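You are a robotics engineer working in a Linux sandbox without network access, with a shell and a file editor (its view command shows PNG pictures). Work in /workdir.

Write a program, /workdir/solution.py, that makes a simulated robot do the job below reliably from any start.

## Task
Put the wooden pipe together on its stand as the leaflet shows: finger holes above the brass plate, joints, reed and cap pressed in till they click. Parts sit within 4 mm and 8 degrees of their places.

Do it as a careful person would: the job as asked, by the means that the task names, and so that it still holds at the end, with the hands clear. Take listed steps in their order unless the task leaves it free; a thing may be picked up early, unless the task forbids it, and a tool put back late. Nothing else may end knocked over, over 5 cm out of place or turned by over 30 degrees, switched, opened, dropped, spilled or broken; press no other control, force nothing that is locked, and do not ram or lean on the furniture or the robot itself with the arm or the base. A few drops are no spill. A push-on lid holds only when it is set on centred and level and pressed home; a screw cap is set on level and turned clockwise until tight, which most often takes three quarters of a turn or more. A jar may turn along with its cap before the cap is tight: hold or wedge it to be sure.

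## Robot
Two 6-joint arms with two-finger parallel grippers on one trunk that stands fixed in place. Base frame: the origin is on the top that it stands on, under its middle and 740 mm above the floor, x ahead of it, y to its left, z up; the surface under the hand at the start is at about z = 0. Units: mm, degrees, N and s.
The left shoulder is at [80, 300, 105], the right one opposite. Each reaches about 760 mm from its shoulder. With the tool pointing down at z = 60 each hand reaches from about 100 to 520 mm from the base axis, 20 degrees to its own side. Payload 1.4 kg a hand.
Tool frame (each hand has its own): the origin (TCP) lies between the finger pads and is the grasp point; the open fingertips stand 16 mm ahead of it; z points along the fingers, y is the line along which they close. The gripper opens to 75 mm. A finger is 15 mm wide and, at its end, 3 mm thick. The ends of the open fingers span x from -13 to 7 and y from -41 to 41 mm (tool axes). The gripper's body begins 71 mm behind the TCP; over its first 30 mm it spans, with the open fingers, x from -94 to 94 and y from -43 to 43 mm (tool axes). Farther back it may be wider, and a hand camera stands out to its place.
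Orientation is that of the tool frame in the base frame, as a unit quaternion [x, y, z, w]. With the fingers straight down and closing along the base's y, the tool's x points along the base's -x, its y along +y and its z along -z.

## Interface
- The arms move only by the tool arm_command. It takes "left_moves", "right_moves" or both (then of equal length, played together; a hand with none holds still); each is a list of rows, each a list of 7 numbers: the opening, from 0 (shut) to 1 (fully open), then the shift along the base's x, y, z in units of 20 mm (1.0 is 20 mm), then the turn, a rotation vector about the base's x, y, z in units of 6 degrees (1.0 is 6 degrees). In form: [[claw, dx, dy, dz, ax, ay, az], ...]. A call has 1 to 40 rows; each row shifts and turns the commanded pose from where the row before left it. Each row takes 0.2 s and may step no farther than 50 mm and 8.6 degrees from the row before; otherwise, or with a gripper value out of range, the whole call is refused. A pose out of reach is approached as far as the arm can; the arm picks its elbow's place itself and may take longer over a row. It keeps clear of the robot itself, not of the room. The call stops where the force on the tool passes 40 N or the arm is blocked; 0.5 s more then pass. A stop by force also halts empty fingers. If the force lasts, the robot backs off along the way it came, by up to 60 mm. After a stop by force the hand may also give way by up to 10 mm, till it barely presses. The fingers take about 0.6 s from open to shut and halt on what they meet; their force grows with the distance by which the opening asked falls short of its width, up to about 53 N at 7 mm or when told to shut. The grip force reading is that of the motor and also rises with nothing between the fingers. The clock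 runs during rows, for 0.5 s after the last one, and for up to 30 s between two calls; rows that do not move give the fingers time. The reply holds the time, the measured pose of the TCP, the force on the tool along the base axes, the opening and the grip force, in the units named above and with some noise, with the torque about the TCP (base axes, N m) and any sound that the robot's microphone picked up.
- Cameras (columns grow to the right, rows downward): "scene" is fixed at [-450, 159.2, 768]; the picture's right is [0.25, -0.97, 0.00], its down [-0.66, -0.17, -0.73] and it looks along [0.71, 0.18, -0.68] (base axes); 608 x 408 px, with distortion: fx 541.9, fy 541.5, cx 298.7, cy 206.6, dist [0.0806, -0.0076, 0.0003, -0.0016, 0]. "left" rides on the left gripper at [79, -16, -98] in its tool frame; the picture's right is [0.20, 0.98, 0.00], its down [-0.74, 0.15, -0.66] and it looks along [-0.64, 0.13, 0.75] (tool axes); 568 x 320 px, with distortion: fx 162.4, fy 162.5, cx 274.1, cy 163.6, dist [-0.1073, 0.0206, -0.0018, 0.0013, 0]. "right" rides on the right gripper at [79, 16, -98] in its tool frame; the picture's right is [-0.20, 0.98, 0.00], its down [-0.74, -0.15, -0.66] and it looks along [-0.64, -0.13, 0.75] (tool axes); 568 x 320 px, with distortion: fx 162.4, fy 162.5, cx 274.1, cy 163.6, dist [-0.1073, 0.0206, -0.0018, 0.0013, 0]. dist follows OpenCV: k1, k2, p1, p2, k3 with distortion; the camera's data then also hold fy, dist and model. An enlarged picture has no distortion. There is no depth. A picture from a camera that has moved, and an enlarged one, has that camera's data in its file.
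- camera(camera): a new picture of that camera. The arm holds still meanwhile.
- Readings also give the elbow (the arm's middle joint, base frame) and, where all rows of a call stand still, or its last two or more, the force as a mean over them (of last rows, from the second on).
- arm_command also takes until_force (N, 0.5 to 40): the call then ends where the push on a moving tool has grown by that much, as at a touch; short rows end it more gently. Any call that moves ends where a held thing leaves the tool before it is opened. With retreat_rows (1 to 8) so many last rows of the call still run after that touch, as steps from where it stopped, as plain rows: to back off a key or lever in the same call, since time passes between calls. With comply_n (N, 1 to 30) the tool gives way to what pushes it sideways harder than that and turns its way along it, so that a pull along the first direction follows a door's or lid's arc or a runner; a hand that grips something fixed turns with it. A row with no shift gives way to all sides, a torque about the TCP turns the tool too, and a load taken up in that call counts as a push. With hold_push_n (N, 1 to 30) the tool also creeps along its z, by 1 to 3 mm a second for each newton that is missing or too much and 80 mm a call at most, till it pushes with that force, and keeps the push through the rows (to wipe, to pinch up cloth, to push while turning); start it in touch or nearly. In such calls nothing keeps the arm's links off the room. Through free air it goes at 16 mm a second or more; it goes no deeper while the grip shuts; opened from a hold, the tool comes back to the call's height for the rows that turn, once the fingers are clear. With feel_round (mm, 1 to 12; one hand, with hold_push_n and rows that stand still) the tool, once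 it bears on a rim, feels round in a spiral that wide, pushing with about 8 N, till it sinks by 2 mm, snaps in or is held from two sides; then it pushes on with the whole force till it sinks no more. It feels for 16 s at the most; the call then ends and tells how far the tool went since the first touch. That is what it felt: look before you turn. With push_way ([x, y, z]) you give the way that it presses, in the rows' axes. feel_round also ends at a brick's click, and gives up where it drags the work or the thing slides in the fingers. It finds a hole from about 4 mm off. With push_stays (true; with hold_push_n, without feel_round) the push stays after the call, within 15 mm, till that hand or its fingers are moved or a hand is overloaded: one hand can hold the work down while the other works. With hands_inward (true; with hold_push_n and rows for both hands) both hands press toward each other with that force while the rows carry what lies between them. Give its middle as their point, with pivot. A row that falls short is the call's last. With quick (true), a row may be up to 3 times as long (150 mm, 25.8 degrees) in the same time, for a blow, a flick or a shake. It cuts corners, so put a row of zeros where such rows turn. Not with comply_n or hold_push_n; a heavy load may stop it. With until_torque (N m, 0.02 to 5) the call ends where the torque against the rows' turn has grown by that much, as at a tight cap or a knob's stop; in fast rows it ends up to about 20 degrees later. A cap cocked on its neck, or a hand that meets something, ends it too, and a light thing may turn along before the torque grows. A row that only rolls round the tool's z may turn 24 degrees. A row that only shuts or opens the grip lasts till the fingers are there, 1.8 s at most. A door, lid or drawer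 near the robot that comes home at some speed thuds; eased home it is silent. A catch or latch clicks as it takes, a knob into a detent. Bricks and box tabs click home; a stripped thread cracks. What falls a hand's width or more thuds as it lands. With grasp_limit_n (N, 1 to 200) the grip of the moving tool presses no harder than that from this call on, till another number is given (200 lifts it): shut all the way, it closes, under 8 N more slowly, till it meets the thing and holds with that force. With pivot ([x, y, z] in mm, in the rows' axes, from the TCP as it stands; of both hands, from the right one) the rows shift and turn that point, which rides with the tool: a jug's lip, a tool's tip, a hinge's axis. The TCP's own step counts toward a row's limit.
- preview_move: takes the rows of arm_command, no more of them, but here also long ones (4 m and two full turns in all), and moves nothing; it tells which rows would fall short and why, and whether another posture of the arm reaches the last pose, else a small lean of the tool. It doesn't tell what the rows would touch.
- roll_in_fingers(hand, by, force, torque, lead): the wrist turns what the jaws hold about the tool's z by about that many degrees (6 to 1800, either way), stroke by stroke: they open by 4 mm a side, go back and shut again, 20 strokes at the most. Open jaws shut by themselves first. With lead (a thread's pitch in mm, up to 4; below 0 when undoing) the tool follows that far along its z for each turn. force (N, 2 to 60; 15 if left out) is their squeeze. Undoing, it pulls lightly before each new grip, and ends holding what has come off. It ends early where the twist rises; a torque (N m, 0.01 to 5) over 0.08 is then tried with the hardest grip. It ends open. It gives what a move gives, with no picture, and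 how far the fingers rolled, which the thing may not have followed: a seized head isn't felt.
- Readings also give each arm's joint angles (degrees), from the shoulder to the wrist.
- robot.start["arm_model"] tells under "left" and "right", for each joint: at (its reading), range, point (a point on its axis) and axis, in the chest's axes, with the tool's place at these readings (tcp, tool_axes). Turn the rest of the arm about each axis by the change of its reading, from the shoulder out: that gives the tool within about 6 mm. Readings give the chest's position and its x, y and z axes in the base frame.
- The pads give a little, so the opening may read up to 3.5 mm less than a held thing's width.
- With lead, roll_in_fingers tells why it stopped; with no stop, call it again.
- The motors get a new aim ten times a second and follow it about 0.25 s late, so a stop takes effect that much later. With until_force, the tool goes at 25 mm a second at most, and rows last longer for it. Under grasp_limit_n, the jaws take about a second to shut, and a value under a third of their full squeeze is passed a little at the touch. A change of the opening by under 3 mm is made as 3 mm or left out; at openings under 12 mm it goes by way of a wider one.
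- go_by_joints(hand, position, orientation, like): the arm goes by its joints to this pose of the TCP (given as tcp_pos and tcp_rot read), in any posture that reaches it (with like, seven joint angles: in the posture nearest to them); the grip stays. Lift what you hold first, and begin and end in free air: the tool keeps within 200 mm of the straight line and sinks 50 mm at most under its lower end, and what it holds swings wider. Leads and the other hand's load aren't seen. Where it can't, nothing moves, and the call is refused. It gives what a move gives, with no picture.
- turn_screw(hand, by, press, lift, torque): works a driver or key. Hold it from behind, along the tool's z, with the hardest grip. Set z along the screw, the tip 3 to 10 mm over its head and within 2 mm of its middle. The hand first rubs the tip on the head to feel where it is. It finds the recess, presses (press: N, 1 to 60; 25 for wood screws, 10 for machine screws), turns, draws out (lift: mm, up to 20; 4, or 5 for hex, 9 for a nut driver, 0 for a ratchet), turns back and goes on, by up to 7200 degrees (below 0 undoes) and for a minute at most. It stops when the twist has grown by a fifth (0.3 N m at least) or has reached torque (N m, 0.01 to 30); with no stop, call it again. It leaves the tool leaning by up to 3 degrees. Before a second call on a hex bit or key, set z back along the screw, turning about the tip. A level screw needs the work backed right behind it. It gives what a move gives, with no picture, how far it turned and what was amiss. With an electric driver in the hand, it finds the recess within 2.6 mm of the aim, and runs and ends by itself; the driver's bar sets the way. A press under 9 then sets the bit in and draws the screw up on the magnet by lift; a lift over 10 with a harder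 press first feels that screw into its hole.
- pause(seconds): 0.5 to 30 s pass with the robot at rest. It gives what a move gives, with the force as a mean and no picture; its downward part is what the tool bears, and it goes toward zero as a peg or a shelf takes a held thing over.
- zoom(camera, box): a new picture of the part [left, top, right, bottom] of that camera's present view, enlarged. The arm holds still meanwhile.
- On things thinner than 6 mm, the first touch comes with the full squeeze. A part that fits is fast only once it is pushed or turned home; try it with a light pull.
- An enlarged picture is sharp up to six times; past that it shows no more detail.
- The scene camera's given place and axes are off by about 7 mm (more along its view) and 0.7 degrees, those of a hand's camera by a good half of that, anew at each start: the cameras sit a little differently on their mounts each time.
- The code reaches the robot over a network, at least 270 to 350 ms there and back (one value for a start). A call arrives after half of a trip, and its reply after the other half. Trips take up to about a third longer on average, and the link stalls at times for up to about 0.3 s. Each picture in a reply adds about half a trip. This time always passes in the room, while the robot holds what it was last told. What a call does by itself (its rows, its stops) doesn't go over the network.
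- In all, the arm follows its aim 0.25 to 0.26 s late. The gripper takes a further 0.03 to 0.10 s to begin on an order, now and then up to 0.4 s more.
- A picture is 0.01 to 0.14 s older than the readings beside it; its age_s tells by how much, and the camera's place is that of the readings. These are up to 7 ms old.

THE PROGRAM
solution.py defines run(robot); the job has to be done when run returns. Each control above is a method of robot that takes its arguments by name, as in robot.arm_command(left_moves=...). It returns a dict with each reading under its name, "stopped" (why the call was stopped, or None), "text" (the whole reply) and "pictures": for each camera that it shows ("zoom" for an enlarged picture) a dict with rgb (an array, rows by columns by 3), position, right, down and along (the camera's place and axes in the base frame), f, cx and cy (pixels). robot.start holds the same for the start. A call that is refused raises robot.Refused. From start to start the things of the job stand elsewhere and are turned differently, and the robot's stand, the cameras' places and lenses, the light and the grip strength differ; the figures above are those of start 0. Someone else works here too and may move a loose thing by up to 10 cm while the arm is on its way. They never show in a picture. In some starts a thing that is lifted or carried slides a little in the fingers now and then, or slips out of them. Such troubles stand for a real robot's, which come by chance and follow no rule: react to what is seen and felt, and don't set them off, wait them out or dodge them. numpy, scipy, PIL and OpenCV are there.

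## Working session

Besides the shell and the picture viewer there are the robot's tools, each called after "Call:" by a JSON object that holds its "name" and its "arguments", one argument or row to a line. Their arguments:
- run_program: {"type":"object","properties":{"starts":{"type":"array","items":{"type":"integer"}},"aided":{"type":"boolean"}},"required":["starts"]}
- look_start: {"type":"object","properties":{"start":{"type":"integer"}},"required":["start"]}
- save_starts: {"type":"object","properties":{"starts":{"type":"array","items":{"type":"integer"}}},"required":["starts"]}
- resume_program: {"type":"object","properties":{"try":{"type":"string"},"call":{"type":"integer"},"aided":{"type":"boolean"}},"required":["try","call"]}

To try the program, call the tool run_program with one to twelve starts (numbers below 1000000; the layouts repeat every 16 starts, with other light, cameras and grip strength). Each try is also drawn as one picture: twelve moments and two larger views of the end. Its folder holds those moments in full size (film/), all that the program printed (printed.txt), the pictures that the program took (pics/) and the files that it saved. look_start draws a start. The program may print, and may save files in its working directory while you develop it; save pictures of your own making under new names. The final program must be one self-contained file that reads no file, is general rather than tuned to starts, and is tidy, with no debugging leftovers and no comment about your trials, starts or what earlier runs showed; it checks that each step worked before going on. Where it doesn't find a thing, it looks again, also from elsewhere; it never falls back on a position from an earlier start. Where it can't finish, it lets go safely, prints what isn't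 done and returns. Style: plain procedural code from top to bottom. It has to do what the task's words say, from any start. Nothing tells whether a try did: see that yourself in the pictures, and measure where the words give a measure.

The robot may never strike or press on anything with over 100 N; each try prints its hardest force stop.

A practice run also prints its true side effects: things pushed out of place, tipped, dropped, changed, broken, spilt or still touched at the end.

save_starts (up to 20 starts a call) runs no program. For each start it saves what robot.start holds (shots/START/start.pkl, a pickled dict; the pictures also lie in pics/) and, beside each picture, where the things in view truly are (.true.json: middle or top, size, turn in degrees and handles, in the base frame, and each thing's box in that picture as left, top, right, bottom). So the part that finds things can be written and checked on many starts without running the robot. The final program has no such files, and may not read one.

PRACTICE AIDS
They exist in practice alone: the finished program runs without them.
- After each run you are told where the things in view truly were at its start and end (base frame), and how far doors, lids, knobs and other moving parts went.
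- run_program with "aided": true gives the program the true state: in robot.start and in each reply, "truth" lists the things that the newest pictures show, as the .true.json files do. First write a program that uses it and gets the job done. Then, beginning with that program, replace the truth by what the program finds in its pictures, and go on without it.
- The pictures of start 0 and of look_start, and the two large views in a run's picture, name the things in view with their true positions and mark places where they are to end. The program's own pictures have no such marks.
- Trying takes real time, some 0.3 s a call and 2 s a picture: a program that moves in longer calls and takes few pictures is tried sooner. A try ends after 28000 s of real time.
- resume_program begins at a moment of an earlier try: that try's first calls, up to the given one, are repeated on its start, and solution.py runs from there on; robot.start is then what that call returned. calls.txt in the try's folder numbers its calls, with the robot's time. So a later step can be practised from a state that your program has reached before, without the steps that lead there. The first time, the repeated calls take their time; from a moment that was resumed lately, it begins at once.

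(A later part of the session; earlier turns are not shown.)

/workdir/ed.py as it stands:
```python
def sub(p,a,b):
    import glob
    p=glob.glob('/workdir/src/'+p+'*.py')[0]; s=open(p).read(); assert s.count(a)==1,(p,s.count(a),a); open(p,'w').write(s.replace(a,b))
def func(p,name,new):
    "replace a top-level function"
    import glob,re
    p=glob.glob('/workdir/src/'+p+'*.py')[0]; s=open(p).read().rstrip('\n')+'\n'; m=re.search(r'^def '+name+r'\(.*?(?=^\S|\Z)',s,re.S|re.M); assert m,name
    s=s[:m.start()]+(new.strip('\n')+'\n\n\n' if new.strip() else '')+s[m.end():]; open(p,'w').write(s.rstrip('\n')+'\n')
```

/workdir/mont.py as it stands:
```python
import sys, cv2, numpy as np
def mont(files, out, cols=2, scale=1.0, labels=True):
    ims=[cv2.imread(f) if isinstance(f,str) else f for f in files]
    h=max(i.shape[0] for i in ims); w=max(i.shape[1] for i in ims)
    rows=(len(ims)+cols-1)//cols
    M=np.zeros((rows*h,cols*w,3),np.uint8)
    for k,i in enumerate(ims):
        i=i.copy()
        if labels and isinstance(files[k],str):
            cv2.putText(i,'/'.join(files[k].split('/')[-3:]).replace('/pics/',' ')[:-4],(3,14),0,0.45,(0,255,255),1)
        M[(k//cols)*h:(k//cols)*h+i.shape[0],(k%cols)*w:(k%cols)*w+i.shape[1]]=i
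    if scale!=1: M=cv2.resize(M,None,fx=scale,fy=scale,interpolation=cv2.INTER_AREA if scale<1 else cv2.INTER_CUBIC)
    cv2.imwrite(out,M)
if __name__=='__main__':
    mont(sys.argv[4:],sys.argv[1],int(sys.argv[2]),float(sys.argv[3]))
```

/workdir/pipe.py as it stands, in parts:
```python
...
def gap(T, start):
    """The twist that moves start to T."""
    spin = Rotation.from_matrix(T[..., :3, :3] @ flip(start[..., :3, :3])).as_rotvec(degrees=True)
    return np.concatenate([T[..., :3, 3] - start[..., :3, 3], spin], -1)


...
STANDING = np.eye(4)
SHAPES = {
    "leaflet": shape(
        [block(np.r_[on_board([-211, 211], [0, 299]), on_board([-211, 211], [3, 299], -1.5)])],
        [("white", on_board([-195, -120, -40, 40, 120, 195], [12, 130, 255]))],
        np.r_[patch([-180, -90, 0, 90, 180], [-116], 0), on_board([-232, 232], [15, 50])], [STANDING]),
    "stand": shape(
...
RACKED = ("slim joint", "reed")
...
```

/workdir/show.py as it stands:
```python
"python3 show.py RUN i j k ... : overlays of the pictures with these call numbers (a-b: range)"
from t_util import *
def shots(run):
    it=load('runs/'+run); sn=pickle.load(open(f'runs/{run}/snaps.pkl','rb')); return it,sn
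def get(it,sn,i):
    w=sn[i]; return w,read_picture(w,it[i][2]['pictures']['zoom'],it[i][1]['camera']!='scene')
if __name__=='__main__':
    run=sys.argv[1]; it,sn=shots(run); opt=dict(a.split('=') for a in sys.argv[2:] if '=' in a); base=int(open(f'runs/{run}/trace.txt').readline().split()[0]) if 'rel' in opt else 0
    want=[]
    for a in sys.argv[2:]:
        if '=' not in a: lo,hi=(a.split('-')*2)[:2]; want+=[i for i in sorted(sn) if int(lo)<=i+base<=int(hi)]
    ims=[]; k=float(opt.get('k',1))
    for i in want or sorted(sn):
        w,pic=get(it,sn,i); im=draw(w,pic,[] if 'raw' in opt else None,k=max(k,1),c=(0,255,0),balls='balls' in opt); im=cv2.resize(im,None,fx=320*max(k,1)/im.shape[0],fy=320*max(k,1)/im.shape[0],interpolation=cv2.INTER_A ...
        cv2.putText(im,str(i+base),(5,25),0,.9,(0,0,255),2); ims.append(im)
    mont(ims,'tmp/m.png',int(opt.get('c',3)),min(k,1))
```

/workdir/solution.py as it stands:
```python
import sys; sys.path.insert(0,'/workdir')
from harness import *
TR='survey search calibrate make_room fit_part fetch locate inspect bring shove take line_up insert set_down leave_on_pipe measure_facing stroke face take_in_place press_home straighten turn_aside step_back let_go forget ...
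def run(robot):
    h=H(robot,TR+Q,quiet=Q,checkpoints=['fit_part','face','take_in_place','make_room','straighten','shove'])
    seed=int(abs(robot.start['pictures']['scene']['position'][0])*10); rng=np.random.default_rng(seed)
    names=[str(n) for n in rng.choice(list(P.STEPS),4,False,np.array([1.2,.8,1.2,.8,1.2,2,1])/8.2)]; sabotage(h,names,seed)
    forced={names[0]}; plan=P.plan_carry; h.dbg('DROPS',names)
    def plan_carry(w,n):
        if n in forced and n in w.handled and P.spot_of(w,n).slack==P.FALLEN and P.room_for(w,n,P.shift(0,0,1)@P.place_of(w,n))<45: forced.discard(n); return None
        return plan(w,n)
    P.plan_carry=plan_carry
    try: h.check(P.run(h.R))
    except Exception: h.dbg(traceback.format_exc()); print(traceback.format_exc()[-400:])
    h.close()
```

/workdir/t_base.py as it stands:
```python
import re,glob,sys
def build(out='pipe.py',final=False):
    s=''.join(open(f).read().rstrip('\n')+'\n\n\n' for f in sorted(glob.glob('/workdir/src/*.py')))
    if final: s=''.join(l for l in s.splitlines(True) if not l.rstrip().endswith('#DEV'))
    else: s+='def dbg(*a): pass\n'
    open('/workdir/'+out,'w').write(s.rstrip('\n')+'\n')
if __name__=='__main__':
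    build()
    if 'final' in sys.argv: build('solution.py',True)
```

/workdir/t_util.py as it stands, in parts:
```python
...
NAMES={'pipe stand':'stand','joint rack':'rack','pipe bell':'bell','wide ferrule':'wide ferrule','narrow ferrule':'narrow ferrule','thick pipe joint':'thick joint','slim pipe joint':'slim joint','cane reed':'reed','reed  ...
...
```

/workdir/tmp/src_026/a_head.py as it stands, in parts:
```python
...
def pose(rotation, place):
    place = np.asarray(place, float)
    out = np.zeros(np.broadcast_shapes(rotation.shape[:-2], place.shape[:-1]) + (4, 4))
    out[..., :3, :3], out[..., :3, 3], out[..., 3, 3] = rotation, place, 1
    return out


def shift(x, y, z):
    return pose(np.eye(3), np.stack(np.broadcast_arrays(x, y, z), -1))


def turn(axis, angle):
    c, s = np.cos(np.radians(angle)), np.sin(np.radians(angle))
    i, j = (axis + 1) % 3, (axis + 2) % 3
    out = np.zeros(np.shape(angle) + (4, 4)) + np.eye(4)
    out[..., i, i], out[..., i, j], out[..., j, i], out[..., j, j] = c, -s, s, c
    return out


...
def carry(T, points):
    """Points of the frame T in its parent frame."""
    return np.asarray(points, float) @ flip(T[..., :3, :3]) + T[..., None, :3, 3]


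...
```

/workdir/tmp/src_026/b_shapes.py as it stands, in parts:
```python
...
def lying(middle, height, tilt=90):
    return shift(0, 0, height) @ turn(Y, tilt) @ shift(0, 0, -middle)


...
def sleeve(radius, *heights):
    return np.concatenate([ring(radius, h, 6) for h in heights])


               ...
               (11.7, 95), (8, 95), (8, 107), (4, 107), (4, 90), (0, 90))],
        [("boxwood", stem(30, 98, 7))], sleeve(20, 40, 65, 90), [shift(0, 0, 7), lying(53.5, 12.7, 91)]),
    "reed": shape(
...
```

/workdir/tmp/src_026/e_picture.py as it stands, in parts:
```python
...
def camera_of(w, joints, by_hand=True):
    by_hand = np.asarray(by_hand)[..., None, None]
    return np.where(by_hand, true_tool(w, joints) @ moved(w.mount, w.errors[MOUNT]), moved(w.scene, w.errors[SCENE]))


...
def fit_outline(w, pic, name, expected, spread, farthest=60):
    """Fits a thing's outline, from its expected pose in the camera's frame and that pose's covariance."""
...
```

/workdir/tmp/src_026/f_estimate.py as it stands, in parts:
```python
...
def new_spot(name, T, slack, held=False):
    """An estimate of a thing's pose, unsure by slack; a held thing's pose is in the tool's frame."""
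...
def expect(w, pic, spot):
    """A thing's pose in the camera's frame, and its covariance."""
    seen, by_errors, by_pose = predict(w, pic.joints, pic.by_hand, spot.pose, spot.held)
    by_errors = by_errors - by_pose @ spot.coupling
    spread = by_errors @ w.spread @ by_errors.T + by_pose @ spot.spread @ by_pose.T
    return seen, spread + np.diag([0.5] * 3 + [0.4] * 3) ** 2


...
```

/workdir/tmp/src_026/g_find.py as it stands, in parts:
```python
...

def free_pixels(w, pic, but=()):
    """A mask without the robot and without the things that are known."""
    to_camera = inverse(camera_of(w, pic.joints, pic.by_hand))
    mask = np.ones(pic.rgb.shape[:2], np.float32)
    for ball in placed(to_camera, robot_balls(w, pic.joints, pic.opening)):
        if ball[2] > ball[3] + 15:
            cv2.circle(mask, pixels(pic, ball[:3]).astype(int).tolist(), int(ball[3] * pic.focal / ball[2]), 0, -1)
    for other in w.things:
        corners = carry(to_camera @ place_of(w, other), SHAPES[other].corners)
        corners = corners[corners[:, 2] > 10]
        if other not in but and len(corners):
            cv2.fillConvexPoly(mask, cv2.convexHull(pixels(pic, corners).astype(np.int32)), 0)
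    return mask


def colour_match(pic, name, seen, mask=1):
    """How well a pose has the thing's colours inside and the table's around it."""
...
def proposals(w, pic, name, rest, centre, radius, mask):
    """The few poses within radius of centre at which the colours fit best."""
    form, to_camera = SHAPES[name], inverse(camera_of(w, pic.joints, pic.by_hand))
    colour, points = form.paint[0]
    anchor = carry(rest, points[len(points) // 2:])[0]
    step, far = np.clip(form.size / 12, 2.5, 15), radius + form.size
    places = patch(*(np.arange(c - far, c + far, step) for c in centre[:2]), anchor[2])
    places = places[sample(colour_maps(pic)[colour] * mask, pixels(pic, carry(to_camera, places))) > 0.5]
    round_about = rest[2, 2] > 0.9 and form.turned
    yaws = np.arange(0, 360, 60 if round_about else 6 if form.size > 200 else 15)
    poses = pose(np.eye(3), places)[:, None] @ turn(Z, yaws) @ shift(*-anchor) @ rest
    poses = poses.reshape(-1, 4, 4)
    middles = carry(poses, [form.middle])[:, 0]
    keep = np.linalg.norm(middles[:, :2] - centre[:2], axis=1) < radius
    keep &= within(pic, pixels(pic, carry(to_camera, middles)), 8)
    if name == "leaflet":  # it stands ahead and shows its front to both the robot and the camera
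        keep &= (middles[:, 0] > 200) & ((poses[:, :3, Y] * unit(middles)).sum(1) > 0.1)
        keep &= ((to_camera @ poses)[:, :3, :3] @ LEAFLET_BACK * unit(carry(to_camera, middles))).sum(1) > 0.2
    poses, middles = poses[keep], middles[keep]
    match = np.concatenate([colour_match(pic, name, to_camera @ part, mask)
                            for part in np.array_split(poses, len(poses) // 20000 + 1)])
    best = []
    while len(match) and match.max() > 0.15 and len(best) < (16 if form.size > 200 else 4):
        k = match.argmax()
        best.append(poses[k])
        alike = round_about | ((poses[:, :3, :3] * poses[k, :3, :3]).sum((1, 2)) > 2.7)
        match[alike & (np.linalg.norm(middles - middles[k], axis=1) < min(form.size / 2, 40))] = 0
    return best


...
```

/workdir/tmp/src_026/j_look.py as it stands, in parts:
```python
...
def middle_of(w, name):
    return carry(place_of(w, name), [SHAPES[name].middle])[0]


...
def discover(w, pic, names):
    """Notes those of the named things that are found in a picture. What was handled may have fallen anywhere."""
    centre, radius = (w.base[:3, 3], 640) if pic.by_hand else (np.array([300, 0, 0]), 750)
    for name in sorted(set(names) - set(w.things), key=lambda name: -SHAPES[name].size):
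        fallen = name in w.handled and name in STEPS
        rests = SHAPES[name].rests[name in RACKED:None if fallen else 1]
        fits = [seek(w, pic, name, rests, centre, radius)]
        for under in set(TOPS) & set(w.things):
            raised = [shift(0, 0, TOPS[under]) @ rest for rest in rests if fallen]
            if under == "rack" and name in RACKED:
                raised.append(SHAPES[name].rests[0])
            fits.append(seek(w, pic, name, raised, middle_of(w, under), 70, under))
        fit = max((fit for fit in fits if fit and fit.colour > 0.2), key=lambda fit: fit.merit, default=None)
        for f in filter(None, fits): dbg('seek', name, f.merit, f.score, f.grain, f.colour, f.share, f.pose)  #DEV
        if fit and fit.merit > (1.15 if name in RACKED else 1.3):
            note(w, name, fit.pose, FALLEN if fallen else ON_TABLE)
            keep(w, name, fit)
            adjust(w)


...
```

View /workdir/tmp/m.png

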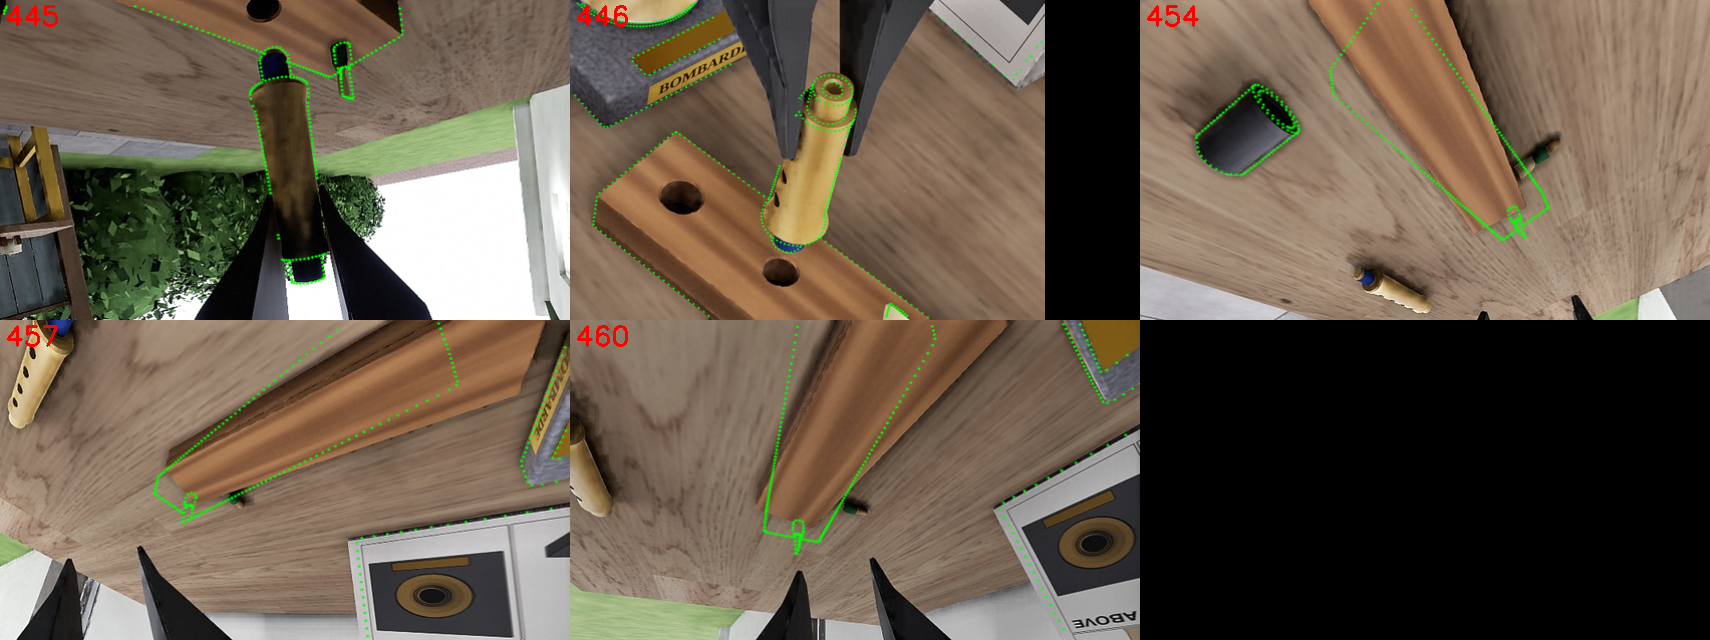

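```bash
cd /workdir && awk '$1>=582 && $1<=900' runs/026_start52/trace.txt | grep -v "recheck\|lower\|seek\|observe\|travel(\|go_look\| -> " | cut -c1-190 | head -120; cat t_slip.py
```

```text
 582  851.9         DROPPED reed 17 26 T[273.2 394.5 308.9]
 582  851.9       forget(reed)
 583  853.4     locate(reed)
 583  853.4       locate(rack)
 583  853.4         inspect(rack)
 589  861.1       search({..},[279.1 396.6 -21.5],120,14)
 592  867.2       inspect(reed)
 598  874.1         twins reed 3.65 3.49 3.09 2.59 2.74 3.35
 598  874.1     plan reed -9.67 pick -4.24 put -5.43 spin -101.28 az 355 tilt 75.00 roll 0 h [17.5 -6.5 12.5  0.0] feasible 16 57
 598  874.1     bring(reed,<ns>)
 598  874.1       take(reed,T[ 2.7 13.5 14.5])
 607  887.0         gripped 8.20 [-0.1 -0.4 -0.3 -0.1  0.0  0.1]
 614  897.6       insert(reed,479.23)
 614  897.6         line_up(reed,479.23,113.00)
 616  897.6           miss [ -1.1   1.9 -14.9  -0.3   0.4  -1.9]
 623  906.5           miss [ 0.1 -0.9  0.5 -0.3  0.1 -0.7]
 635  922.3         bear 2.50 [ 0.6 -0.8 -0.3  0.3 -0.0  0.1] F [-1.7 -0.3  5.2] w 8.20 True strain 0.16
 636  924.0         eased [ 0.2 -0.5 -0.2  0.1 -0.3  0.1] F [ 0.1 -0.8 -0.8]
 636  924.0         inserted reed 100.15 [0.0 0.0]
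 636  924.0       leave_on_pipe(reed)
 638  927.9   inspect(reed,20)
 644  937.9     twins reed 3.76 3.71 2.24 2.94 2.70 3.74
 644  937.9   on pipe reed [0.6 0.2 0.3] tilt 0.76
 644  937.9   CHECKPOINT 644 face
 644  937.9   face(reed)
 644  937.9     facing error 83.17
 644  937.9     stroke(reed,83.17)
 644  937.9       stroke 40.00 -2.67 az 265 tilt 67.50
 644  937.9       take(reed,T[ 1.2 14.0 16.3])
 654  954.2         gripped 13.10 [ 1.0  0.3  0.2  0.2 -0.1  0.1]
 656  958.2     inspect(reed,20)
 663  971.5       twins reed 3.73 3.35 2.60 3.06 2.71 3.43
 663  971.5     facing error 82.91
 663  971.5     stroke(reed,82.91)
 663  971.5       stroke 20.00 -3.36 az 285 tilt 67.50
 663  971.5       take(reed,T[-3.6 13.6 16.3])
 672  986.2         gripped 13.80 [ 0.4  0.8 -0.4  0.1  0.0  0.3]
 674  990.5     inspect(reed,20)
 681 1001.9       twins reed 3.80 3.38 2.33 2.88 2.72 3.41
 681 1001.9     facing error 82.87
 681 1001.9     stroke(reed,82.87)
 681 1001.9       stroke 50.00 -3.54 az 255 tilt 75.00
 681 1001.9       take(reed,T[ 3.6 13.3 14.5])
 694 1021.2         gripped 13.90 [-0.0  0.7  0.6  0.0  0.1 -0.3]
 696 1025.0     inspect(reed,20)
 702 1033.4       twins reed 3.64 3.20 2.37 3.19 3.19 3.45
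 702 1033.4     facing error 83.05
 702 1033.4     stroke(reed,83.05)
 702 1033.4       stroke 10.00 -3.99 az 295 tilt 82.50
 702 1033.4       take(reed,T[-5.2 11.1 21.7])
 712 1048.6         gripped 8.20 [ 0.2 -0.3 -0.5 -0.1  0.4 -0.2]
 718 1055.2       turned [-0.8  0.8  1.1  0.2 -0.2  0.1] F [ 0.1 -2.2  0.9]
 720 1059.1     inspect(reed,20)
 726 1069.3       twins reed 3.86 3.85 2.84 3.06 2.40 3.35
 726 1069.3     facing error 75.16
 726 1069.3     stroke(reed,75.16)
 726 1069.3       stroke 10.00 -4.03 az 285 tilt 82.50
 726 1069.3       take(reed,T[-3.2 11.8 21.7])
 736 1084.9         gripped 8.20 [-0.1  0.2  0.1 -0.1 -0.0  0.1]
 739 1088.3       turned [0.5 0.1 0.3 0.2 0.1 0.3] F [-0.4  0.2  0.8]
 741 1092.2     inspect(reed,20)
 748 1105.4       twins reed 3.79 3.46 3.22 2.86 1.95 3.65
 748 1105.4     facing error 63.46
 748 1105.4     stroke(reed,63.46)
 748 1105.4       stroke 10.00 -3.98 az 275 tilt 82.50
 748 1105.4       take(reed,T[-1.1 12.2 21.7])
 759 1121.5         gripped 8.20 [-0.4  0.4  0.5  0.0 -0.1  0.2]
 762 1124.8       turned [-0.2  0.4  0.2  0.2 -0.2  0.1] F [-0.8 -1.3  0.6]
 764 1128.7     inspect(reed,20)
 770 1140.2       twins reed 3.91 3.40 3.10 2.56 2.26 3.12
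 770 1140.2   CHECKPOINT 770 take_in_place
 770 1140.2   take_in_place(reed)
 770 1140.2     in place -5.49 tilt 82.50
 770 1140.2     take(reed,T[ 1.1 12.2 21.7])
 780 1156.6       gripped 8.30 [-0.1 -0.3 -0.2  0.1 -0.1  0.2]
 780 1156.6   press_home(reed)
 781 1158.1     bear 2.50 [ 0.5 -0.1  0.5 -0.1  0.2 -0.4] F [-0.4  0.1  3.1] w 8.30 True strain 0.11
 782 1159.5     bear 5.00 [ 0.1  0.8  0.4 -0.3 -0.2  0.0] F [-1.1 -1.1  5.3] w 8.30 True strain 0.22
 783 1161.1     bear 7.50 [-0.4  1.5  0.4 -0.2 -0.3  0.1] F [-1.6 -2.4  7.1] w 8.30 True strain 0.33
 784 1162.5     bear 10.00 [-1.4  0.8  0.2 -0.2 -0.1  0.1] F [-0.5  0.3 10.2] w 8.30 True strain 0.43
 785 1164.0     bear 12.50 [-1.1  0.8  1.4 -0.1 -0.5  0.5] F [-0.8  0.3 14.6] w 8.30 True strain 0.55
 786 1165.5     bear 15.00 [-1.4  1.4 -0.6 -0.2  0.6  0.5] F [-0.6 -1.0 15.8] w 8.20 True strain 0.63
 787 1167.1     TEXT heard: snap
 787 1167.1     bear 17.50 [-0.8  1.5 -0.3  0.0  0.1  0.5] F [-0.2 -2.0 20.9] w 8.20 True strain 0.73
 788 1171.9     eased [-0.4 -1.6 -1.4  0.6 -0.1  0.3] F [0.6 0.9 0.2]
 788 1171.9   leave_on_pipe(reed)
 790 1175.8   inspect(reed,20)
 797 1187.0     twins reed 3.66 3.28 3.07 2.42 2.39 2.95
 797 1187.0   on pipe reed [-1.7  0.5  0.4] tilt 0.71
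 797 1187.0   CHECKPOINT 797 face
 797 1187.0   face(thick joint)
 797 1187.0     measure_facing([thick joint])
 800 1191.6       holes thick joint 0 1.36 0.95 3
 800 1191.6       holes at -0.27 yaw 22.68 stand -47.99
 801 1191.6       holes thick joint 0 0.00 -0.53 0
 804 1194.9       holes thick joint 0 1.17 0.86 3
 804 1194.9       holes at 0.32 yaw 22.99 stand -47.99
 805 1194.9       holes thick joint 210 0.00 0.20 2
 805 1194.9       yaws [22.7 23.0] stand -47.99
 805 1194.9     facing error -70.82
 805 1194.9     stroke(thick joint,-70.82)
 805 1194.9       stroke -70.82 0.41 az 45 tilt 60.00
 805 1194.9       take(thick joint,T[-3.8 -3.8 70.8])
 815 1210.7         gripped 27.60 [ 0.5  0.1  0.5  0.0 -0.1 -0.0]
 818 1217.5       turned [ 0.6  0.3 -0.3  0.0 -0.1  0.1] F [0.4 0.4 0.0]
 820 1221.7     measure_facing([thick joint])
 823 1224.1       holes thick joint 1 1.45 0.94 3
 823 1224.1       holes at 1.11 yaw -46.76 stand -47.99
 824 1224.1       holes thick joint 178 0.01 0.60 3
 827 1229.1       holes thick joint 359 1.51 0.85 3
 827 1229.1       holes at -1.28 yaw -48.04 stand -47.99
 828 1229.1       holes thick joint 247 0.00 0.55 3
 828 1229.1       yaws [-46.8 -48.0] stand -47.99
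 828 1229.1     facing error -0.58
 828 1229.1 CHECKPOINT 828 fit_part
 828 1229.1 fit_part(cap)
 828 1229.1   fetch(cap)
 828 1229.1     locate(cap)
 828 1229.1       inspect(cap)
 834 1241.5         twins cap 4.31 3.36
from t_util import *
import glob
for run in sorted([r for a in sys.argv[1:] for r in glob.glob('runs/%s_*'%a)],key=lambda r:int(r.split('start')[1])):
    try: it=pickle.load(open(run+'/log.pkl','rb'))
    except: continue
    k={}; rel=None; lifts=0
    for i,(n,a,r,t) in enumerate(it):
        tr={NAMES[x['name']]:x for x in r.get('truth') or []}; k.update(tr)
        if 'reed' in tr and 'slim joint' in tr: rel=wrap(tr['reed']['yaw']-tr['slim joint']['yaw'],180)
        if n=='arm_command' and 'grasp_limit_n' in a: tg=r['t']; h=[x for x in a if x.endswith('_moves')][0][:-6]; pg=np.array(r[h+'_tcp_pos']); lifts+=1; wd=r[h+'_width']
        if 'left the tool' in (r.get('text') or ''):
            row=int(r['text'].split('stopped in row ')[1].split()[0]); R=np.array(a[h+'_moves']); p=np.array(r[h+'_tcp_pos'])
            print('  ',run[5:],'call',i,'grip#',lifts,'w',wd,'t-since-grip %.1f'%(r['t']-tg),'row',row,'/',len(R),'from',pg,'at',p,'v %.0f mm/s %.0f deg/s'%(np.linalg.norm(R[row-1,1:4])*100,np.linalg.norm(R[row-1,4:])*30),'thud' in r['text'])
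    print(run[5:],'reed-slim yaw',rel,'grips',lifts)
```

```bash
cd /workdir && cat ed.py t_util.py t_drop.py; for s in 48 59 50 53 55 57 51; do echo == $s; grep -n "DROPPED\|^ *[0-9]* *[0-9.]* *search(" runs/026_start$s/trace.txt | cut -c1-120 | tail -7; done
```

```text
def sub(p,a,b):
    import glob
    p=glob.glob('/workdir/src/'+p+'*.py')[0]; s=open(p).read(); assert s.count(a)==1,(p,s.count(a),a); open(p,'w').write(s.replace(a,b))
def func(p,name,new):
    "replace a top-level function"
    import glob,re
    p=glob.glob('/workdir/src/'+p+'*.py')[0]; s=open(p).read().rstrip('\n')+'\n'; m=re.search(r'^def '+name+r'\(.*?(?=^\S|\Z)',s,re.S|re.M); assert m,name
    s=s[:m.start()]+(new.strip('\n')+'\n\n\n' if new.strip() else '')+s[m.end():]; open(p,'w').write(s.rstrip('\n')+'\n')
import sys,pickle,json; sys.path.insert(0,'/workdir')
import numpy as np, cv2
import pipe as P
from pipe import *
from dev import load
from mont import mont
np.set_printoptions(suppress=True,linewidth=220,precision=1,sign=' ',floatmode='fixed')
cv2.setNumThreads(1)
NAMES={'pipe stand':'stand','joint rack':'rack','pipe bell':'bell','wide ferrule':'wide ferrule','narrow ferrule':'narrow ferrule','thick pipe joint':'thick joint','slim pipe joint':'slim joint','cane reed':'reed','reed cap':'cap','leaflet':'leaflet'}
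def tpose(t):
    n=NAMES[t['name']]; return shift(*t['centre'])@turn(Z,t['yaw'])@turn(Y,t['tilt'])@shift(0,0,-t['size'][2]/2)
def truth(s):
    return {NAMES[x['name']]:tpose(x) for c in('scene','left','right') for x in json.load(open(f'/workdir/shots/{s%16}/pics/000_{c}.true.json'))['things']}
def cpose(p): return pose(Rotation.from_matrix(np.array([p['right'],p['down'],p['along']]).T).as_matrix(),p['position'])
def rpose(r,h): return pose(Rotation.from_quat(r[h+'_tcp_rot']).as_matrix(),r[h+'_tcp_pos'])
def world(start,h):
    side=1 if h=='left' else -1; w=SimpleNamespace(hand=h,side=side,base=shift(60,300*side,105),errors=ERRORS.copy(),spread=np.diag(ERROR_SPREAD**2),spots=[],things={},lost={},sightings=[],opening=75,idle=np.zeros((0,4)))
    w.mount=inverse(rpose(start,h))@cpose(start['pictures'][h]); w.scene=cpose(start['pictures']['scene']); w.joints=solve_joints(rpose(start,h),w.base); return w
def dots(im,uv,c,k=1,r=.7):
    for a,b in (uv+.5)*k-.5:
        if abs(a)<1e4 and abs(b)<1e4: cv2.circle(im,(int(a*16),int(b*16)),int(r*16),c,-1,cv2.LINE_AA,4)
def draw(w,pic,names=None,k=1,balls=False,im=None,seen=None,c=(255,0,0)):
    if im is None: im=cv2.resize(pic.rgb[...,::-1],None,fx=k,fy=k,interpolation=cv2.INTER_CUBIC)
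    C=camera_of(w,pic.joints,pic.by_hand)
    for n in (w.things if names is None else names):
        S=expect(w,pic,spot_of(w,n))[0] if seen is None else seen
        pts,d,sh=shown_edges(w,pic,n,S); dots(im,pixels(pic,carry(S,pts)),c,k)
    if balls:
        B=robot_balls(w,pic.joints,pic.opening); c=carry(inverse(C),B[:,:3])
        for p,uv,r in zip(c,pixels(pic,c),B[:,3]):
            if p[2]>r+10: cv2.circle(im,tuple(int(v*k) for v in uv),int(k*r*pic.focal/p[2]),(0,255,0),1,cv2.LINE_AA)
    return im
from t_util import *
import glob,re
for run in sorted([r for a in sys.argv[1:] for r in glob.glob('runs/%s_*'%a)],key=lambda r:int(r.split('start')[1])):
    it=pickle.load(open(run+'/log.pkl','rb')); L=open(run+'/trace.txt').read().split('\n'); print(run[5:],len(it))
    for j,l in enumerate(L):
        m=re.match(r'\s*(\d+)\s+\S+\s+DROPPED (.*?) (\d+) (\d+) T\[(.*)\]',l)
        if not m: continue
        c,n=int(m.group(1)),m.group(2); end=next((k for k in range(j,len(L)) if 'fit_part(' in L[k] or 'step_back(' in L[k] or 'straighten(' in L[k]),len(L)-2); seg=L[j:end]
        first=next((int(x.split()[0]) for x in seg if 'bring(' in x or 'shove(' in x),int(L[end].split()[0]))
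        tr=[x for i in range(c,first+1) for x in it[i][2].get('truth') or [] if NAMES[x['name']]==n]; x=tr[-1] if tr else None; p=np.array(m.group(5).split(),float)
        print('   %4d %-14s from %s ->'%(c,n,p.round().astype(int)),x and '%s tilt %s d %.0f'%(np.array(x['centre'],int),x['tilt'],np.hypot(*(x['centre']-p)[:2])),'found +%d'%(first-c),'done +%d'%(int(L[end].split()[0])-c),'bring %d shove %d/%d'%(sum('bring(' in x for x in seg),sum('shoved' in x for x in seg),sum('shove(' in x for x in seg)))
== 48
106:  60  140.1   search({..},[292.3 290.6   0.0],300,20)
139:  75  161.3       search({..},[297.3 468.3  -0.0],240,14)
168: 103  205.5         DROPPED bell 6 11 T[423.6 321.4 142.2]
186: 110  213.9       search({..},[426.7 321.5 -32.0],120,14)
254: 152  285.2       search({..},[426.7 321.5 -32.0],240,14)
315: 194  375.4       search({..},[426.7 321.5 -32.0],360,14)
378: 236  465.7       search({..},[426.7 321.5 -32.0],480,14)
== 59
119:  75  111.3         DROPPED bell 6 11 T[ 300.4 -321.4  136.5]
137:  82  118.5       search({..},[ 306.9 -322.1  -32.0],120,14)
293: 218  302.5         DROPPED thick joint 29 35 T[ 331.6 -288.2  186.8]
309: 228  319.9       search({..},[ 340.9 -286.2  -52.6],120,14)
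388: 276  403.9       search({..},[ 314.5 -285.3   74.8],240,14)
455: 315  484.4       search({..},[ 314.3 -285.3   74.8],360,14)
518: 356  582.6       search({..},[ 314.3 -285.3   74.7],480,14)
== 50
289: 234  359.0         DROPPED thick joint 3 21 T[386.1 450.9  77.0]
293: 235  360.6       search({..},[312.8 465.7 -17.3],120,14)
725: 566  839.0         DROPPED slim joint 14 28 T[384.4 284.6 239.5]
739: 573  848.2       search({..},[391.0 286.0 -53.5],120,14)
797: 612  921.9       search({..},[391.0 286.0 -53.5],240,14)
858: 651  999.0       search({..},[391.0 286.0 -53.5],360,14)
921: 691 1097.0       search({..},[391.0 286.0 -53.5],480,14)
== 53
308: 223  387.0         DROPPED wide ferrule 16 25 T[ 261.7 -292.8  134.3]
312: 224  388.6       search({..},[ 264.9 -293.0   -5.9],120,14)
635: 473  769.5         DROPPED slim joint 11 13 T[ 246.4 -408.7  271.8]
661: 489  793.8       search({..},[ 252.6 -412.0  -53.5],120,14)
740: 534  886.5       search({..},[ 282.5 -427.0   36.3],240,14)
775: 555  919.3       search({..},[ 171.5 -446.8   34.4],360,14)
836: 598 1042.6       search({..},[   1.0 -991.2   13.6],480,14)
== 55
488: 344  536.9         DROPPED narrow ferrule 8 17 T[ 359.4 -297.0  200.1]
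492: 345  538.8       search({..},[ 366.1 -297.2   -5.9],120,14)
650: 469  724.4         DROPPED slim joint 9 17 T[ 402.5 -236.3  284.0]
664: 476  737.7       search({..},[ 414.3 -239.7  -53.3],120,14)
703: 500  772.1       search({..},[ 446.2 -281.9   14.0],240,14)
744: 524  820.9       search({..},[ 445.2 -295.9   13.2],360,14)
806: 566  920.0       search({..},[ 445.2 -295.9   13.2],480,14)
== 57
494: 372  602.1       search({..},[ 191.7 -219.2   -0.5],120,14)
633: 478  748.2         DROPPED slim joint 6 13 T[ 404.3 -287.0  274.4]
647: 485  760.2       search({..},[ 413.6 -284.7  -53.5],120,14)
1185: 867 1304.0         DROPPED reed 3 19 T[ 463.2 -409.5  232.3]
1199: 874 1312.4       search({..},[ 472.3 -418.2  -21.4],120,14)
1406:1036 1576.1           DROPPED cap 39 53 T[ 460.2 -361.4  239.0]
1410:1037 1577.5       search({..},[ 473.8 -401.1    7.0],120,14)
== 51
421: 267  480.6       search({..},[ 379.4 -241.8   22.9],120,14)
505: 343  589.6         DROPPED wide ferrule 1 17 T[ 130.6 -149.5   85.5]
509: 344  591.2       search({..},[ 132.2 -148.3   -5.9],120,14)
589: 409  679.1           DROPPED thick joint 5 24 T[ 372.6 -450.8  100.9]
593: 410  680.6       search({..},[ 318.4 -449.4    3.6],120,14)
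814: 580  935.1           DROPPED narrow ferrule 5 26 T[126.4  10.5 103.0]
818: 581  936.5       search({..},[121.8  13.0  -5.8],120,14)
```

```bash
cd /workdir && cat > /tmp/e1.py <<'EOF'
from ed import *
sub('b_','''sleeve(20, 40, 65, 90), [shift(0, 0, 7), lying(53.5, 12.7, 91)]),''','''sleeve(20, 40, 65, 90), [shift(0, 0, 7), lying(53.5, 12.7, 91), STANDING]),''')
sub('g_','round_about = rest[2, 2] > 0.9 and form.turned','round_about = rest[2, 2] > 0.999 and form.turned')
func('g_','seek','''
def seek(w, pic, name, rests, centre, radius, under=(), askew=False):
    """The best fit of a thing that rests within radius of centre, with its merit; or None.
    If it is askew, the rests only roughly give its height and tilt."""
    mask, camera, form = free_pixels(w, pic, under), camera_of(w, pic.joints, pic.by_hand), SHAPES[name]
    slack = [12] * 6 if askew else [3 + form.size / 20] * 2 + [0.5, 0.5, 0.5, 10]

    def fitted(T):
        fit = fit_outline(w, pic, name, *expect(w, pic, new_spot(name, T, slack)), farthest=12)
        if not fit or fit.share < (0.6 if form.size > 60 or name in RACKED else 0.8):
            return None
        fit.colour = colour_match(pic, name, fit.seen, mask)
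        fit.merit = fit.score + fit.grain + 0.7 * fit.colour
        fit.pose = camera @ fit.seen
        if not askew:
            middle, yaw = carry(fit.pose, [form.middle])[0], gap(fit.pose, T)[5]
            fit.pose = shift(*middle[:2], 0) @ turn(Z, yaw) @ shift(*-carry(T, [form.middle])[0, :2], 0) @ T
        return fit

    fits = [fitted(T) for rest in rests for T in proposals(w, pic, name, rest, centre, radius, mask)]
    for _ in range(2):
        fits = sorted(filter(None, fits), key=lambda fit: -fit.merit)
        fits += [fitted(fit.pose) for fit in fits[:2]]
    return max(filter(None, fits), key=lambda fit: fit.merit, default=None)
''')
sub('j_','middle_of(w, under), 70, under))','middle_of(w, under), 70, [under]))')
sub('g_','def free_pixels(w, pic, but=()):','def free_pixels(w, pic, but=()):')
EOF
PYTHONPATH=. python3 /tmp/e1.py && python3 t_base.py && cat > t_ask.py <<'EOF'
from show import *
import time
def leaning(name):
    T=turn(Y,np.arange(22,160,27)); return shift(0,0,8-carry(T,SHAPES[name].corners)[...,2].min(1))@T
run,name,lo,hi=sys.argv[1:5]; it,sn=shots(run); name=name.replace('_',' ')
for i in sorted(sn):
    if not int(lo)<=i<=int(hi): continue
    w,pic=get(it,sn,i)
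    if name in w.things: del w.things[name]
    tr=[x for j in range(i-3,i+1) for x in it[j][2].get('truth') or [] if NAMES[x['name']]==name]
    t=time.process_time(); f=seek(w,pic,name,leaning(name),w.base[:3,3],640,['stand','rack','leaflet'],True); t=time.process_time()-t
    if f:
        m=carry(f.pose,[SHAPES[name].middle])[0]
        print(i,'%.1fs merit %.2f score %.2f grain %.2f col %.2f share %.2f n %d'%(t,f.merit,f.score,f.grain,f.colour,f.share,f.count),m,'tilt %.0f low %.0f'%(np.degrees(np.arccos(f.pose[2,2])),carry(f.pose,SHAPES[name].corners)[:,2].min()),tr and (np.array(tr[-1]['centre'])-m,tr[-1]['tilt']))
    else: print(i,'%.1fs'%t,None)
EOF
(OMP_NUM_THREADS=1 python3 t_ask.py 026_start48 bell 105 200 > tmp/a48.txt &  OMP_NUM_THREADS=1 python3 t_ask.py 026_start59 thick_joint 220 320 > tmp/a59.txt; wait); cat tmp/a48.txt tmp/a59.txt
```

```text
107 1.5s merit 1.88 score 0.77 grain 0.69 col 0.60 share 0.92 n 223 [ 438.5  399.9   41.9] tilt 22 low -0 (array([ 3.5,  1.1,  1.1]), 22)
110 1.1s merit 1.77 score 0.65 grain 0.63 col 0.71 share 1.00 n 167 [ 438.1  399.3   42.1] tilt 23 low -1 (array([ 3.9,  1.7,  0.9]), 22)
113 0.9s merit 0.94 score 0.32 grain 0.23 col 0.55 share 0.82 n 180 [ 440.4  362.1   45.3] tilt 47 low -2 (array([ 1.6, 38.9, -2.3]), 22)
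116 0.9s merit 1.88 score 0.73 grain 0.66 col 0.69 share 1.00 n 170 [ 438.3  402.6   40.4] tilt 23 low -2 (array([ 3.7, -1.6,  2.6]), 22)
119 0.9s merit 1.94 score 0.75 grain 0.68 col 0.74 share 1.00 n 160 [ 437.9  401.4   41.6] tilt 23 low -2 (array([ 4.1, -0.4,  1.4]), 22)
122 0.9s merit 1.46 score 0.50 grain 0.43 col 0.75 share 0.80 n 125 [ 437.4  399.0   40.6] tilt 83 low 2 (array([ 4.6,  2.0,  2.4]), 22)
125 0.9s merit 1.46 score 0.57 grain 0.42 col 0.67 share 0.88 n 130 [ 447.9  413.9    8.4] tilt 100 low -21 (array([ -5.9, -12.9,  34.6]), 22)
128 0.9s merit 1.28 score 0.43 grain 0.40 col 0.63 share 0.92 n 110 [ 424.6  379.7   37.5] tilt 164 low 3 (array([ 17.4,  21.3,   5.5]), 22)
131 0.9s merit 1.83 score 0.75 grain 0.65 col 0.62 share 0.89 n 147 [ 438.1  400.0   41.8] tilt 23 low -1 (array([ 3.9,  1.0,  1.2]), 22)
134 0.4s merit 0.69 score 0.42 grain 0.24 col 0.04 share 0.82 n 107 [ 486.7  196.6   64.9] tilt 105 low 39 (array([-44.7, 204.4, -21.9]), 22)
137 0.9s merit 0.51 score 0.27 grain 0.18 col 0.08 share 0.88 n 125 [ 342.0   27.8   44.8] tilt 50 low -3 (array([100.0, 373.2,  -1.8]), 22)
140 1.0s merit 1.95 score 0.85 grain 0.72 col 0.54 share 1.00 n 192 [ 436.6  401.0   41.7] tilt 22 low -1 (array([ 5.4, -0.0,  1.3]), 22)
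143 1.0s merit 0.36 score 0.27 grain -0.01 col 0.14 share 0.85 n 130 [ 396.4   88.8   46.6] tilt 160 low 12 (array([ 45.6, 312.2,  -3.6]), 22)
146 0.9s merit 0.89 score 0.41 grain 0.19 col 0.43 share 0.81 n 79 [ 166.9  175.0   33.8] tilt 135 low 2 (array([ 275.1,  226.0,    9.2]), 22)
149 1.0s merit 1.99 score 0.84 grain 0.67 col 0.69 share 1.00 n 199 [ 436.6  401.0   42.2] tilt 23 low -1 (array([ 5.4, -0.0,  0.8]), 22)
152 0.9s merit 0.90 score 0.46 grain 0.32 col 0.18 share 0.92 n 162 [ 368.3   35.4   57.5] tilt 64 low 12 (array([ 73.7, 365.6, -14.5]), 22)
155 0.9s merit 1.02 score 0.35 grain 0.29 col 0.55 share 0.81 n 172 [ 431.9  365.1   44.3] tilt 36 low -2 (array([10.1, 35.9, -1.3]), 22)
158 1.0s merit 2.09 score 0.93 grain 0.74 col 0.60 share 0.96 n 86 [432.7 379.7 -12.2] tilt 160 low -46 (array([  9.3,  21.3,  55.2]), 22)
161 0.9s merit 0.91 score 0.46 grain 0.44 col 0.01 share 0.91 n 141 [ 447.1  258.5   56.4] tilt 72 low 13 (array([ -5.1, 142.5, -13.4]), 22)
164 1.0s merit 1.99 score 0.82 grain 0.69 col 0.68 share 1.00 n 196 [ 436.4  400.8   41.7] tilt 23 low -0 (array([ 5.6,  0.2,  1.3]), 22)
167 0.3s None
170 0.8s merit 0.58 score 0.22 grain 0.15 col 0.31 share 0.94 n 146 [ 253.7  521.8   40.6] tilt 106 low 15 (array([ 188.3, -120.8,    2.4]), 22)
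173 0.9s merit 0.81 score 0.39 grain 0.25 col 0.26 share 0.86 n 124 [ 378.2   37.0   50.8] tilt 161 low 16 (array([ 63.8, 364.0,  -7.8]), 22)
176 0.8s merit 0.70 score 0.37 grain 0.17 col 0.23 share 0.88 n 157 [ 358.3   38.4   56.6] tilt 51 low 10 (array([ 83.7, 362.6, -13.6]), 22)
179 1.0s merit 1.85 score 0.73 grain 0.64 col 0.69 share 1.00 n 160 [ 436.8  402.0   40.8] tilt 23 low -2 (array([ 5.2, -1.0,  2.2]), 22)
182 0.8s merit 0.47 score 0.19 grain 0.07 col 0.29 share 0.85 n 146 [ 473.1  375.6   51.3] tilt 31 low 7 (array([-31.1,  25.4,  -8.3]), 22)
185 0.8s merit 1.06 score 0.47 grain 0.43 col 0.22 share 0.93 n 89 [ 388.3   10.7   31.6] tilt 138 low -1 (array([  53.7,  390.3,   11.4]), 22)
188 1.3s merit 1.94 score 0.79 grain 0.66 col 0.69 share 1.00 n 149 [ 437.7  400.8   40.9] tilt 22 low -1 (array([ 4.3,  0.2,  2.1]), 22)
191 1.3s merit 1.97 score 0.80 grain 0.69 col 0.69 share 1.00 n 175 [ 436.0  400.8   41.3] tilt 23 low -2 (array([ 6.0,  0.2,  1.7]), 22)
194 0.8s None
197 1.2s merit 1.96 score 0.79 grain 0.70 col 0.68 share 0.86 n 160 [ 436.9  401.1   41.4] tilt 23 low -2 (array([ 5.1, -0.1,  1.6]), 22)
200 0.9s merit 0.79 score 0.42 grain 0.15 col 0.30 share 0.81 n 105 [ 394.5  392.3   54.3] tilt 92 low 20 (array([ 47.5,   8.7, -11.3]), 22)
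222 1.2s merit 1.48 score 0.75 grain 0.50 col 0.33 share 0.87 n 128 [ 422.2 -267.2   42.3] tilt 79 low 20 (array([-7.2,  4.2,  1.7]), 82)
225 0.9s merit 1.48 score 0.71 grain 0.62 col 0.22 share 1.00 n 159 [ 416.1 -266.8   45.2] tilt 81 low 23 (array([-1.1,  3.8, -1.2]), 82)
228 1.1s merit 1.15 score 0.65 grain 0.50 col 0.01 share 0.94 n 102 [ 443.8 -252.0   76.7] tilt 116 low 44 (array([-28.8, -11.0, -32.7]), 82)
231 1.0s merit 1.83 score 0.97 grain 0.72 col 0.20 share 0.97 n 123 [ 417.5 -266.3   45.8] tilt 81 low 24 (array([-2.5,  3.3, -1.8]), 82)
234 0.9s merit 1.67 score 0.83 grain 0.59 col 0.36 share 0.93 n 104 [ 418.2 -266.5   43.5] tilt 79 low 21 (array([-3.2,  3.5,  0.5]), 82)
237 0.9s merit 1.60 score 0.76 grain 0.61 col 0.33 share 0.97 n 124 [ 419.3 -266.5   42.3] tilt 77 low 19 (array([-4.3,  3.5,  1.7]), 82)
240 0.9s merit 1.31 score 0.67 grain 0.40 col 0.35 share 0.83 n 123 [ 418.6 -267.5   39.6] tilt 104 low 16 (array([-3.6,  4.5,  4.4]), 82)
243 0.9s merit 1.18 score 0.60 grain 0.35 col 0.32 share 0.88 n 111 [ 413.2 -275.8   34.9] tilt 116 low 2 (array([  1.8,  12.8,   9.1]), 82)
246 0.8s merit 0.96 score 0.44 grain 0.31 col 0.29 share 0.86 n 120 [ 428.2 -257.7   38.6] tilt 159 low -15 (array([-13.2,  -5.3,   5.4]), 82)
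249 0.9s merit 1.74 score 0.84 grain 0.60 col 0.44 share 0.98 n 110 [ 417.4 -267.0   46.0] tilt 80 low 24 (array([-2.4,  4.0, -2.0]), 82)
252 1.2s merit 0.78 score 0.36 grain 0.24 col 0.27 share 0.93 n 100 [ 425.9 -261.1   51.5] tilt 27 low 1 (array([-10.9,  -1.9,  -7.5]), 82)
255 1.3s merit 0.91 score 0.43 grain 0.32 col 0.22 share 1.00 n 124 [ 254.4 -304.8   28.4] tilt 89 low 12 (array([ 160.6,   41.8,   15.6]), 82)
258 1.3s merit 1.71 score 0.85 grain 0.63 col 0.33 share 0.98 n 96 [ 417.3 -264.6   44.9] tilt 79 low 22 (array([-2.3,  1.6, -0.9]), 82)
261 1.0s merit 0.96 score 0.41 grain 0.29 col 0.37 share 0.92 n 119 [ 396.0 -276.3   54.8] tilt 25 low 4 (array([ 19.0,  13.3, -10.8]), 82)
264 0.9s merit 1.66 score 0.87 grain 0.60 col 0.28 share 0.99 n 91 [ 418.2 -264.8   43.4] tilt 77 low 20 (array([-3.2,  1.8,  0.6]), 82)
267 0.9s merit 1.63 score 0.82 grain 0.57 col 0.33 share 0.97 n 104 [ 418.2 -265.9   44.0] tilt 80 low 22 (array([-3.2,  2.9,  0.0]), 82)
270 1.1s merit 1.67 score 0.85 grain 0.57 col 0.35 share 0.92 n 154 [ 419.7 -266.7   43.1] tilt 79 low 21 (array([-4.7,  3.7,  0.9]), 82)
273 1.0s merit 1.52 score 0.72 grain 0.67 col 0.19 share 1.00 n 196 [ 415.3 -267.4   46.0] tilt 81 low 24 (array([-0.3,  4.4, -2.0]), 82)
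276 1.0s merit 0.80 score 0.44 grain 0.29 col 0.10 share 0.99 n 204 [ 418.1 -290.9   46.7] tilt 131 low 3 (array([-3.1, 27.9, -2.7]), 82)
279 1.0s merit 1.55 score 0.77 grain 0.61 col 0.25 share 0.99 n 141 [ 417.2 -265.1   44.0] tilt 80 low 22 (array([-2.2,  2.1, -0.0]), 82)
282 1.0s merit 1.00 score 0.49 grain 0.28 col 0.32 share 0.91 n 106 [ 398.5 -270.0   63.0] tilt 20 low 11 (array([ 16.5,   7.0, -19.0]), 82)
285 0.8s merit 1.34 score 0.58 grain 0.76 col 0.00 share 1.00 n 56 [ 188.0 -296.9   27.1] tilt 40 low -18 (array([ 227.0,   33.9,   16.9]), 82)
288 1.1s merit 1.51 score 0.70 grain 0.61 col 0.28 share 0.99 n 164 [ 416.9 -266.1   44.5] tilt 81 low 23 (array([-1.9,  3.1, -0.5]), 82)
291 1.4s merit 1.60 score 0.88 grain 0.55 col 0.25 share 0.96 n 95 [ 421.2 -265.6   40.4] tilt 75 low 16 (array([-6.2,  2.6,  3.6]), 82)
294 1.4s merit 1.68 score 0.86 grain 0.58 col 0.34 share 0.98 n 85 [ 418.2 -265.3   43.1] tilt 77 low 20 (array([-3.2,  2.3,  0.9]), 82)
297 0.2s None
300 1.4s merit 1.75 score 0.84 grain 0.64 col 0.38 share 0.84 n 121 [ 417.1 -266.5   47.4] tilt 85 low 28 (array([-2.1,  3.5, -3.4]), 82)
303 1.5s merit 1.61 score 0.88 grain 0.56 col 0.24 share 0.98 n 79 [ 418.6 -265.5   42.6] tilt 76 low 18 (array([-3.6,  2.5,  1.4]), 82)
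306 1.2s merit 0.79 score 0.49 grain 0.26 col 0.06 share 0.88 n 112 [ 445.1 -540.0   49.7] tilt 56 low 14 (array([-30.1, 277.0,  -5.7]), 82)
309 1.2s merit 1.48 score 0.73 grain 0.52 col 0.33 share 0.82 n 146 [ 423.5 -267.7   41.6] tilt 78 low 18 (array([-8.5,  4.7,  2.4]), 82)
312 0.9s merit 1.49 score 0.72 grain 0.64 col 0.19 share 1.00 n 197 [ 415.2 -266.9   45.8] tilt 81 low 24 (array([-0.2,  3.9, -1.8]), 82)
315 0.9s merit 1.07 score 0.57 grain 0.49 col 0.02 share 0.94 n 100 [ 445.8 -251.0   73.0] tilt 115 low 40 (array([-30.8, -12.0, -29.0]), 82)
318 0.9s merit 1.45 score 0.75 grain 0.54 col 0.23 share 0.83 n 86 [ 417.7 -265.4   43.6] tilt 78 low 20 (array([-2.7,  2.4,  0.4]), 82)
```

```bash
cd /workdir && grep -h "yaws \[.*\] \[" runs/0{19,26,17,18}_*/trace.txt 2>/dev/null | awk '{t=($0 ~ /yaws \[\]/); s=($0 ~ /\] \[\] stand/); c[t" "s]++} END{for(k in c) print k,c[k]}'; grep "yaws \[\] \[\|yaws \[.*\] \[\] stand" runs/0{19,26}_*/trace.txt | cut -c1-120; echo; grep "yaws \[\] stand" runs/0{19,26}_*/trace.txt | cut -c1-100
```

```text
1 0 5
0 0 45
runs/019_start35/trace.txt: 573  852.7       yaws [] [128.1 128.0] stand 116.15
runs/019_start37/trace.txt: 436  665.8       yaws [] [3.5 2.5] stand 1.34
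runs/026_start57/trace.txt: 623  943.3       yaws [] [145.5 150.6 145.0] stand 154.74
runs/026_start58/trace.txt: 556  807.2       yaws [] [18.2 19.1] stand 41.87
runs/026_start58/trace.txt: 587  858.9       yaws [] [42.4 44.2] stand 41.85

runs/019_start24/trace.txt: 295  422.9       yaws [] stand 26.35
runs/019_start39/trace.txt: 264  380.2       yaws [] stand 118.29
runs/019_start39/trace.txt: 296  427.6       yaws [] stand 118.30
runs/019_start39/trace.txt: 527  758.1       yaws [] stand 118.09
runs/019_start39/trace.txt: 643  942.6       yaws [] stand 118.13
runs/019_start39/trace.txt: 722 1058.5       yaws [] stand 118.14
runs/026_start50/trace.txt: 340  508.4       yaws [] stand 116.14
runs/026_start50/trace.txt: 375  561.0       yaws [] stand 116.14
runs/026_start55/trace.txt: 290  454.1       yaws [] stand 118.41
runs/026_start58/trace.txt: 627  925.1       yaws [] stand 41.86
```

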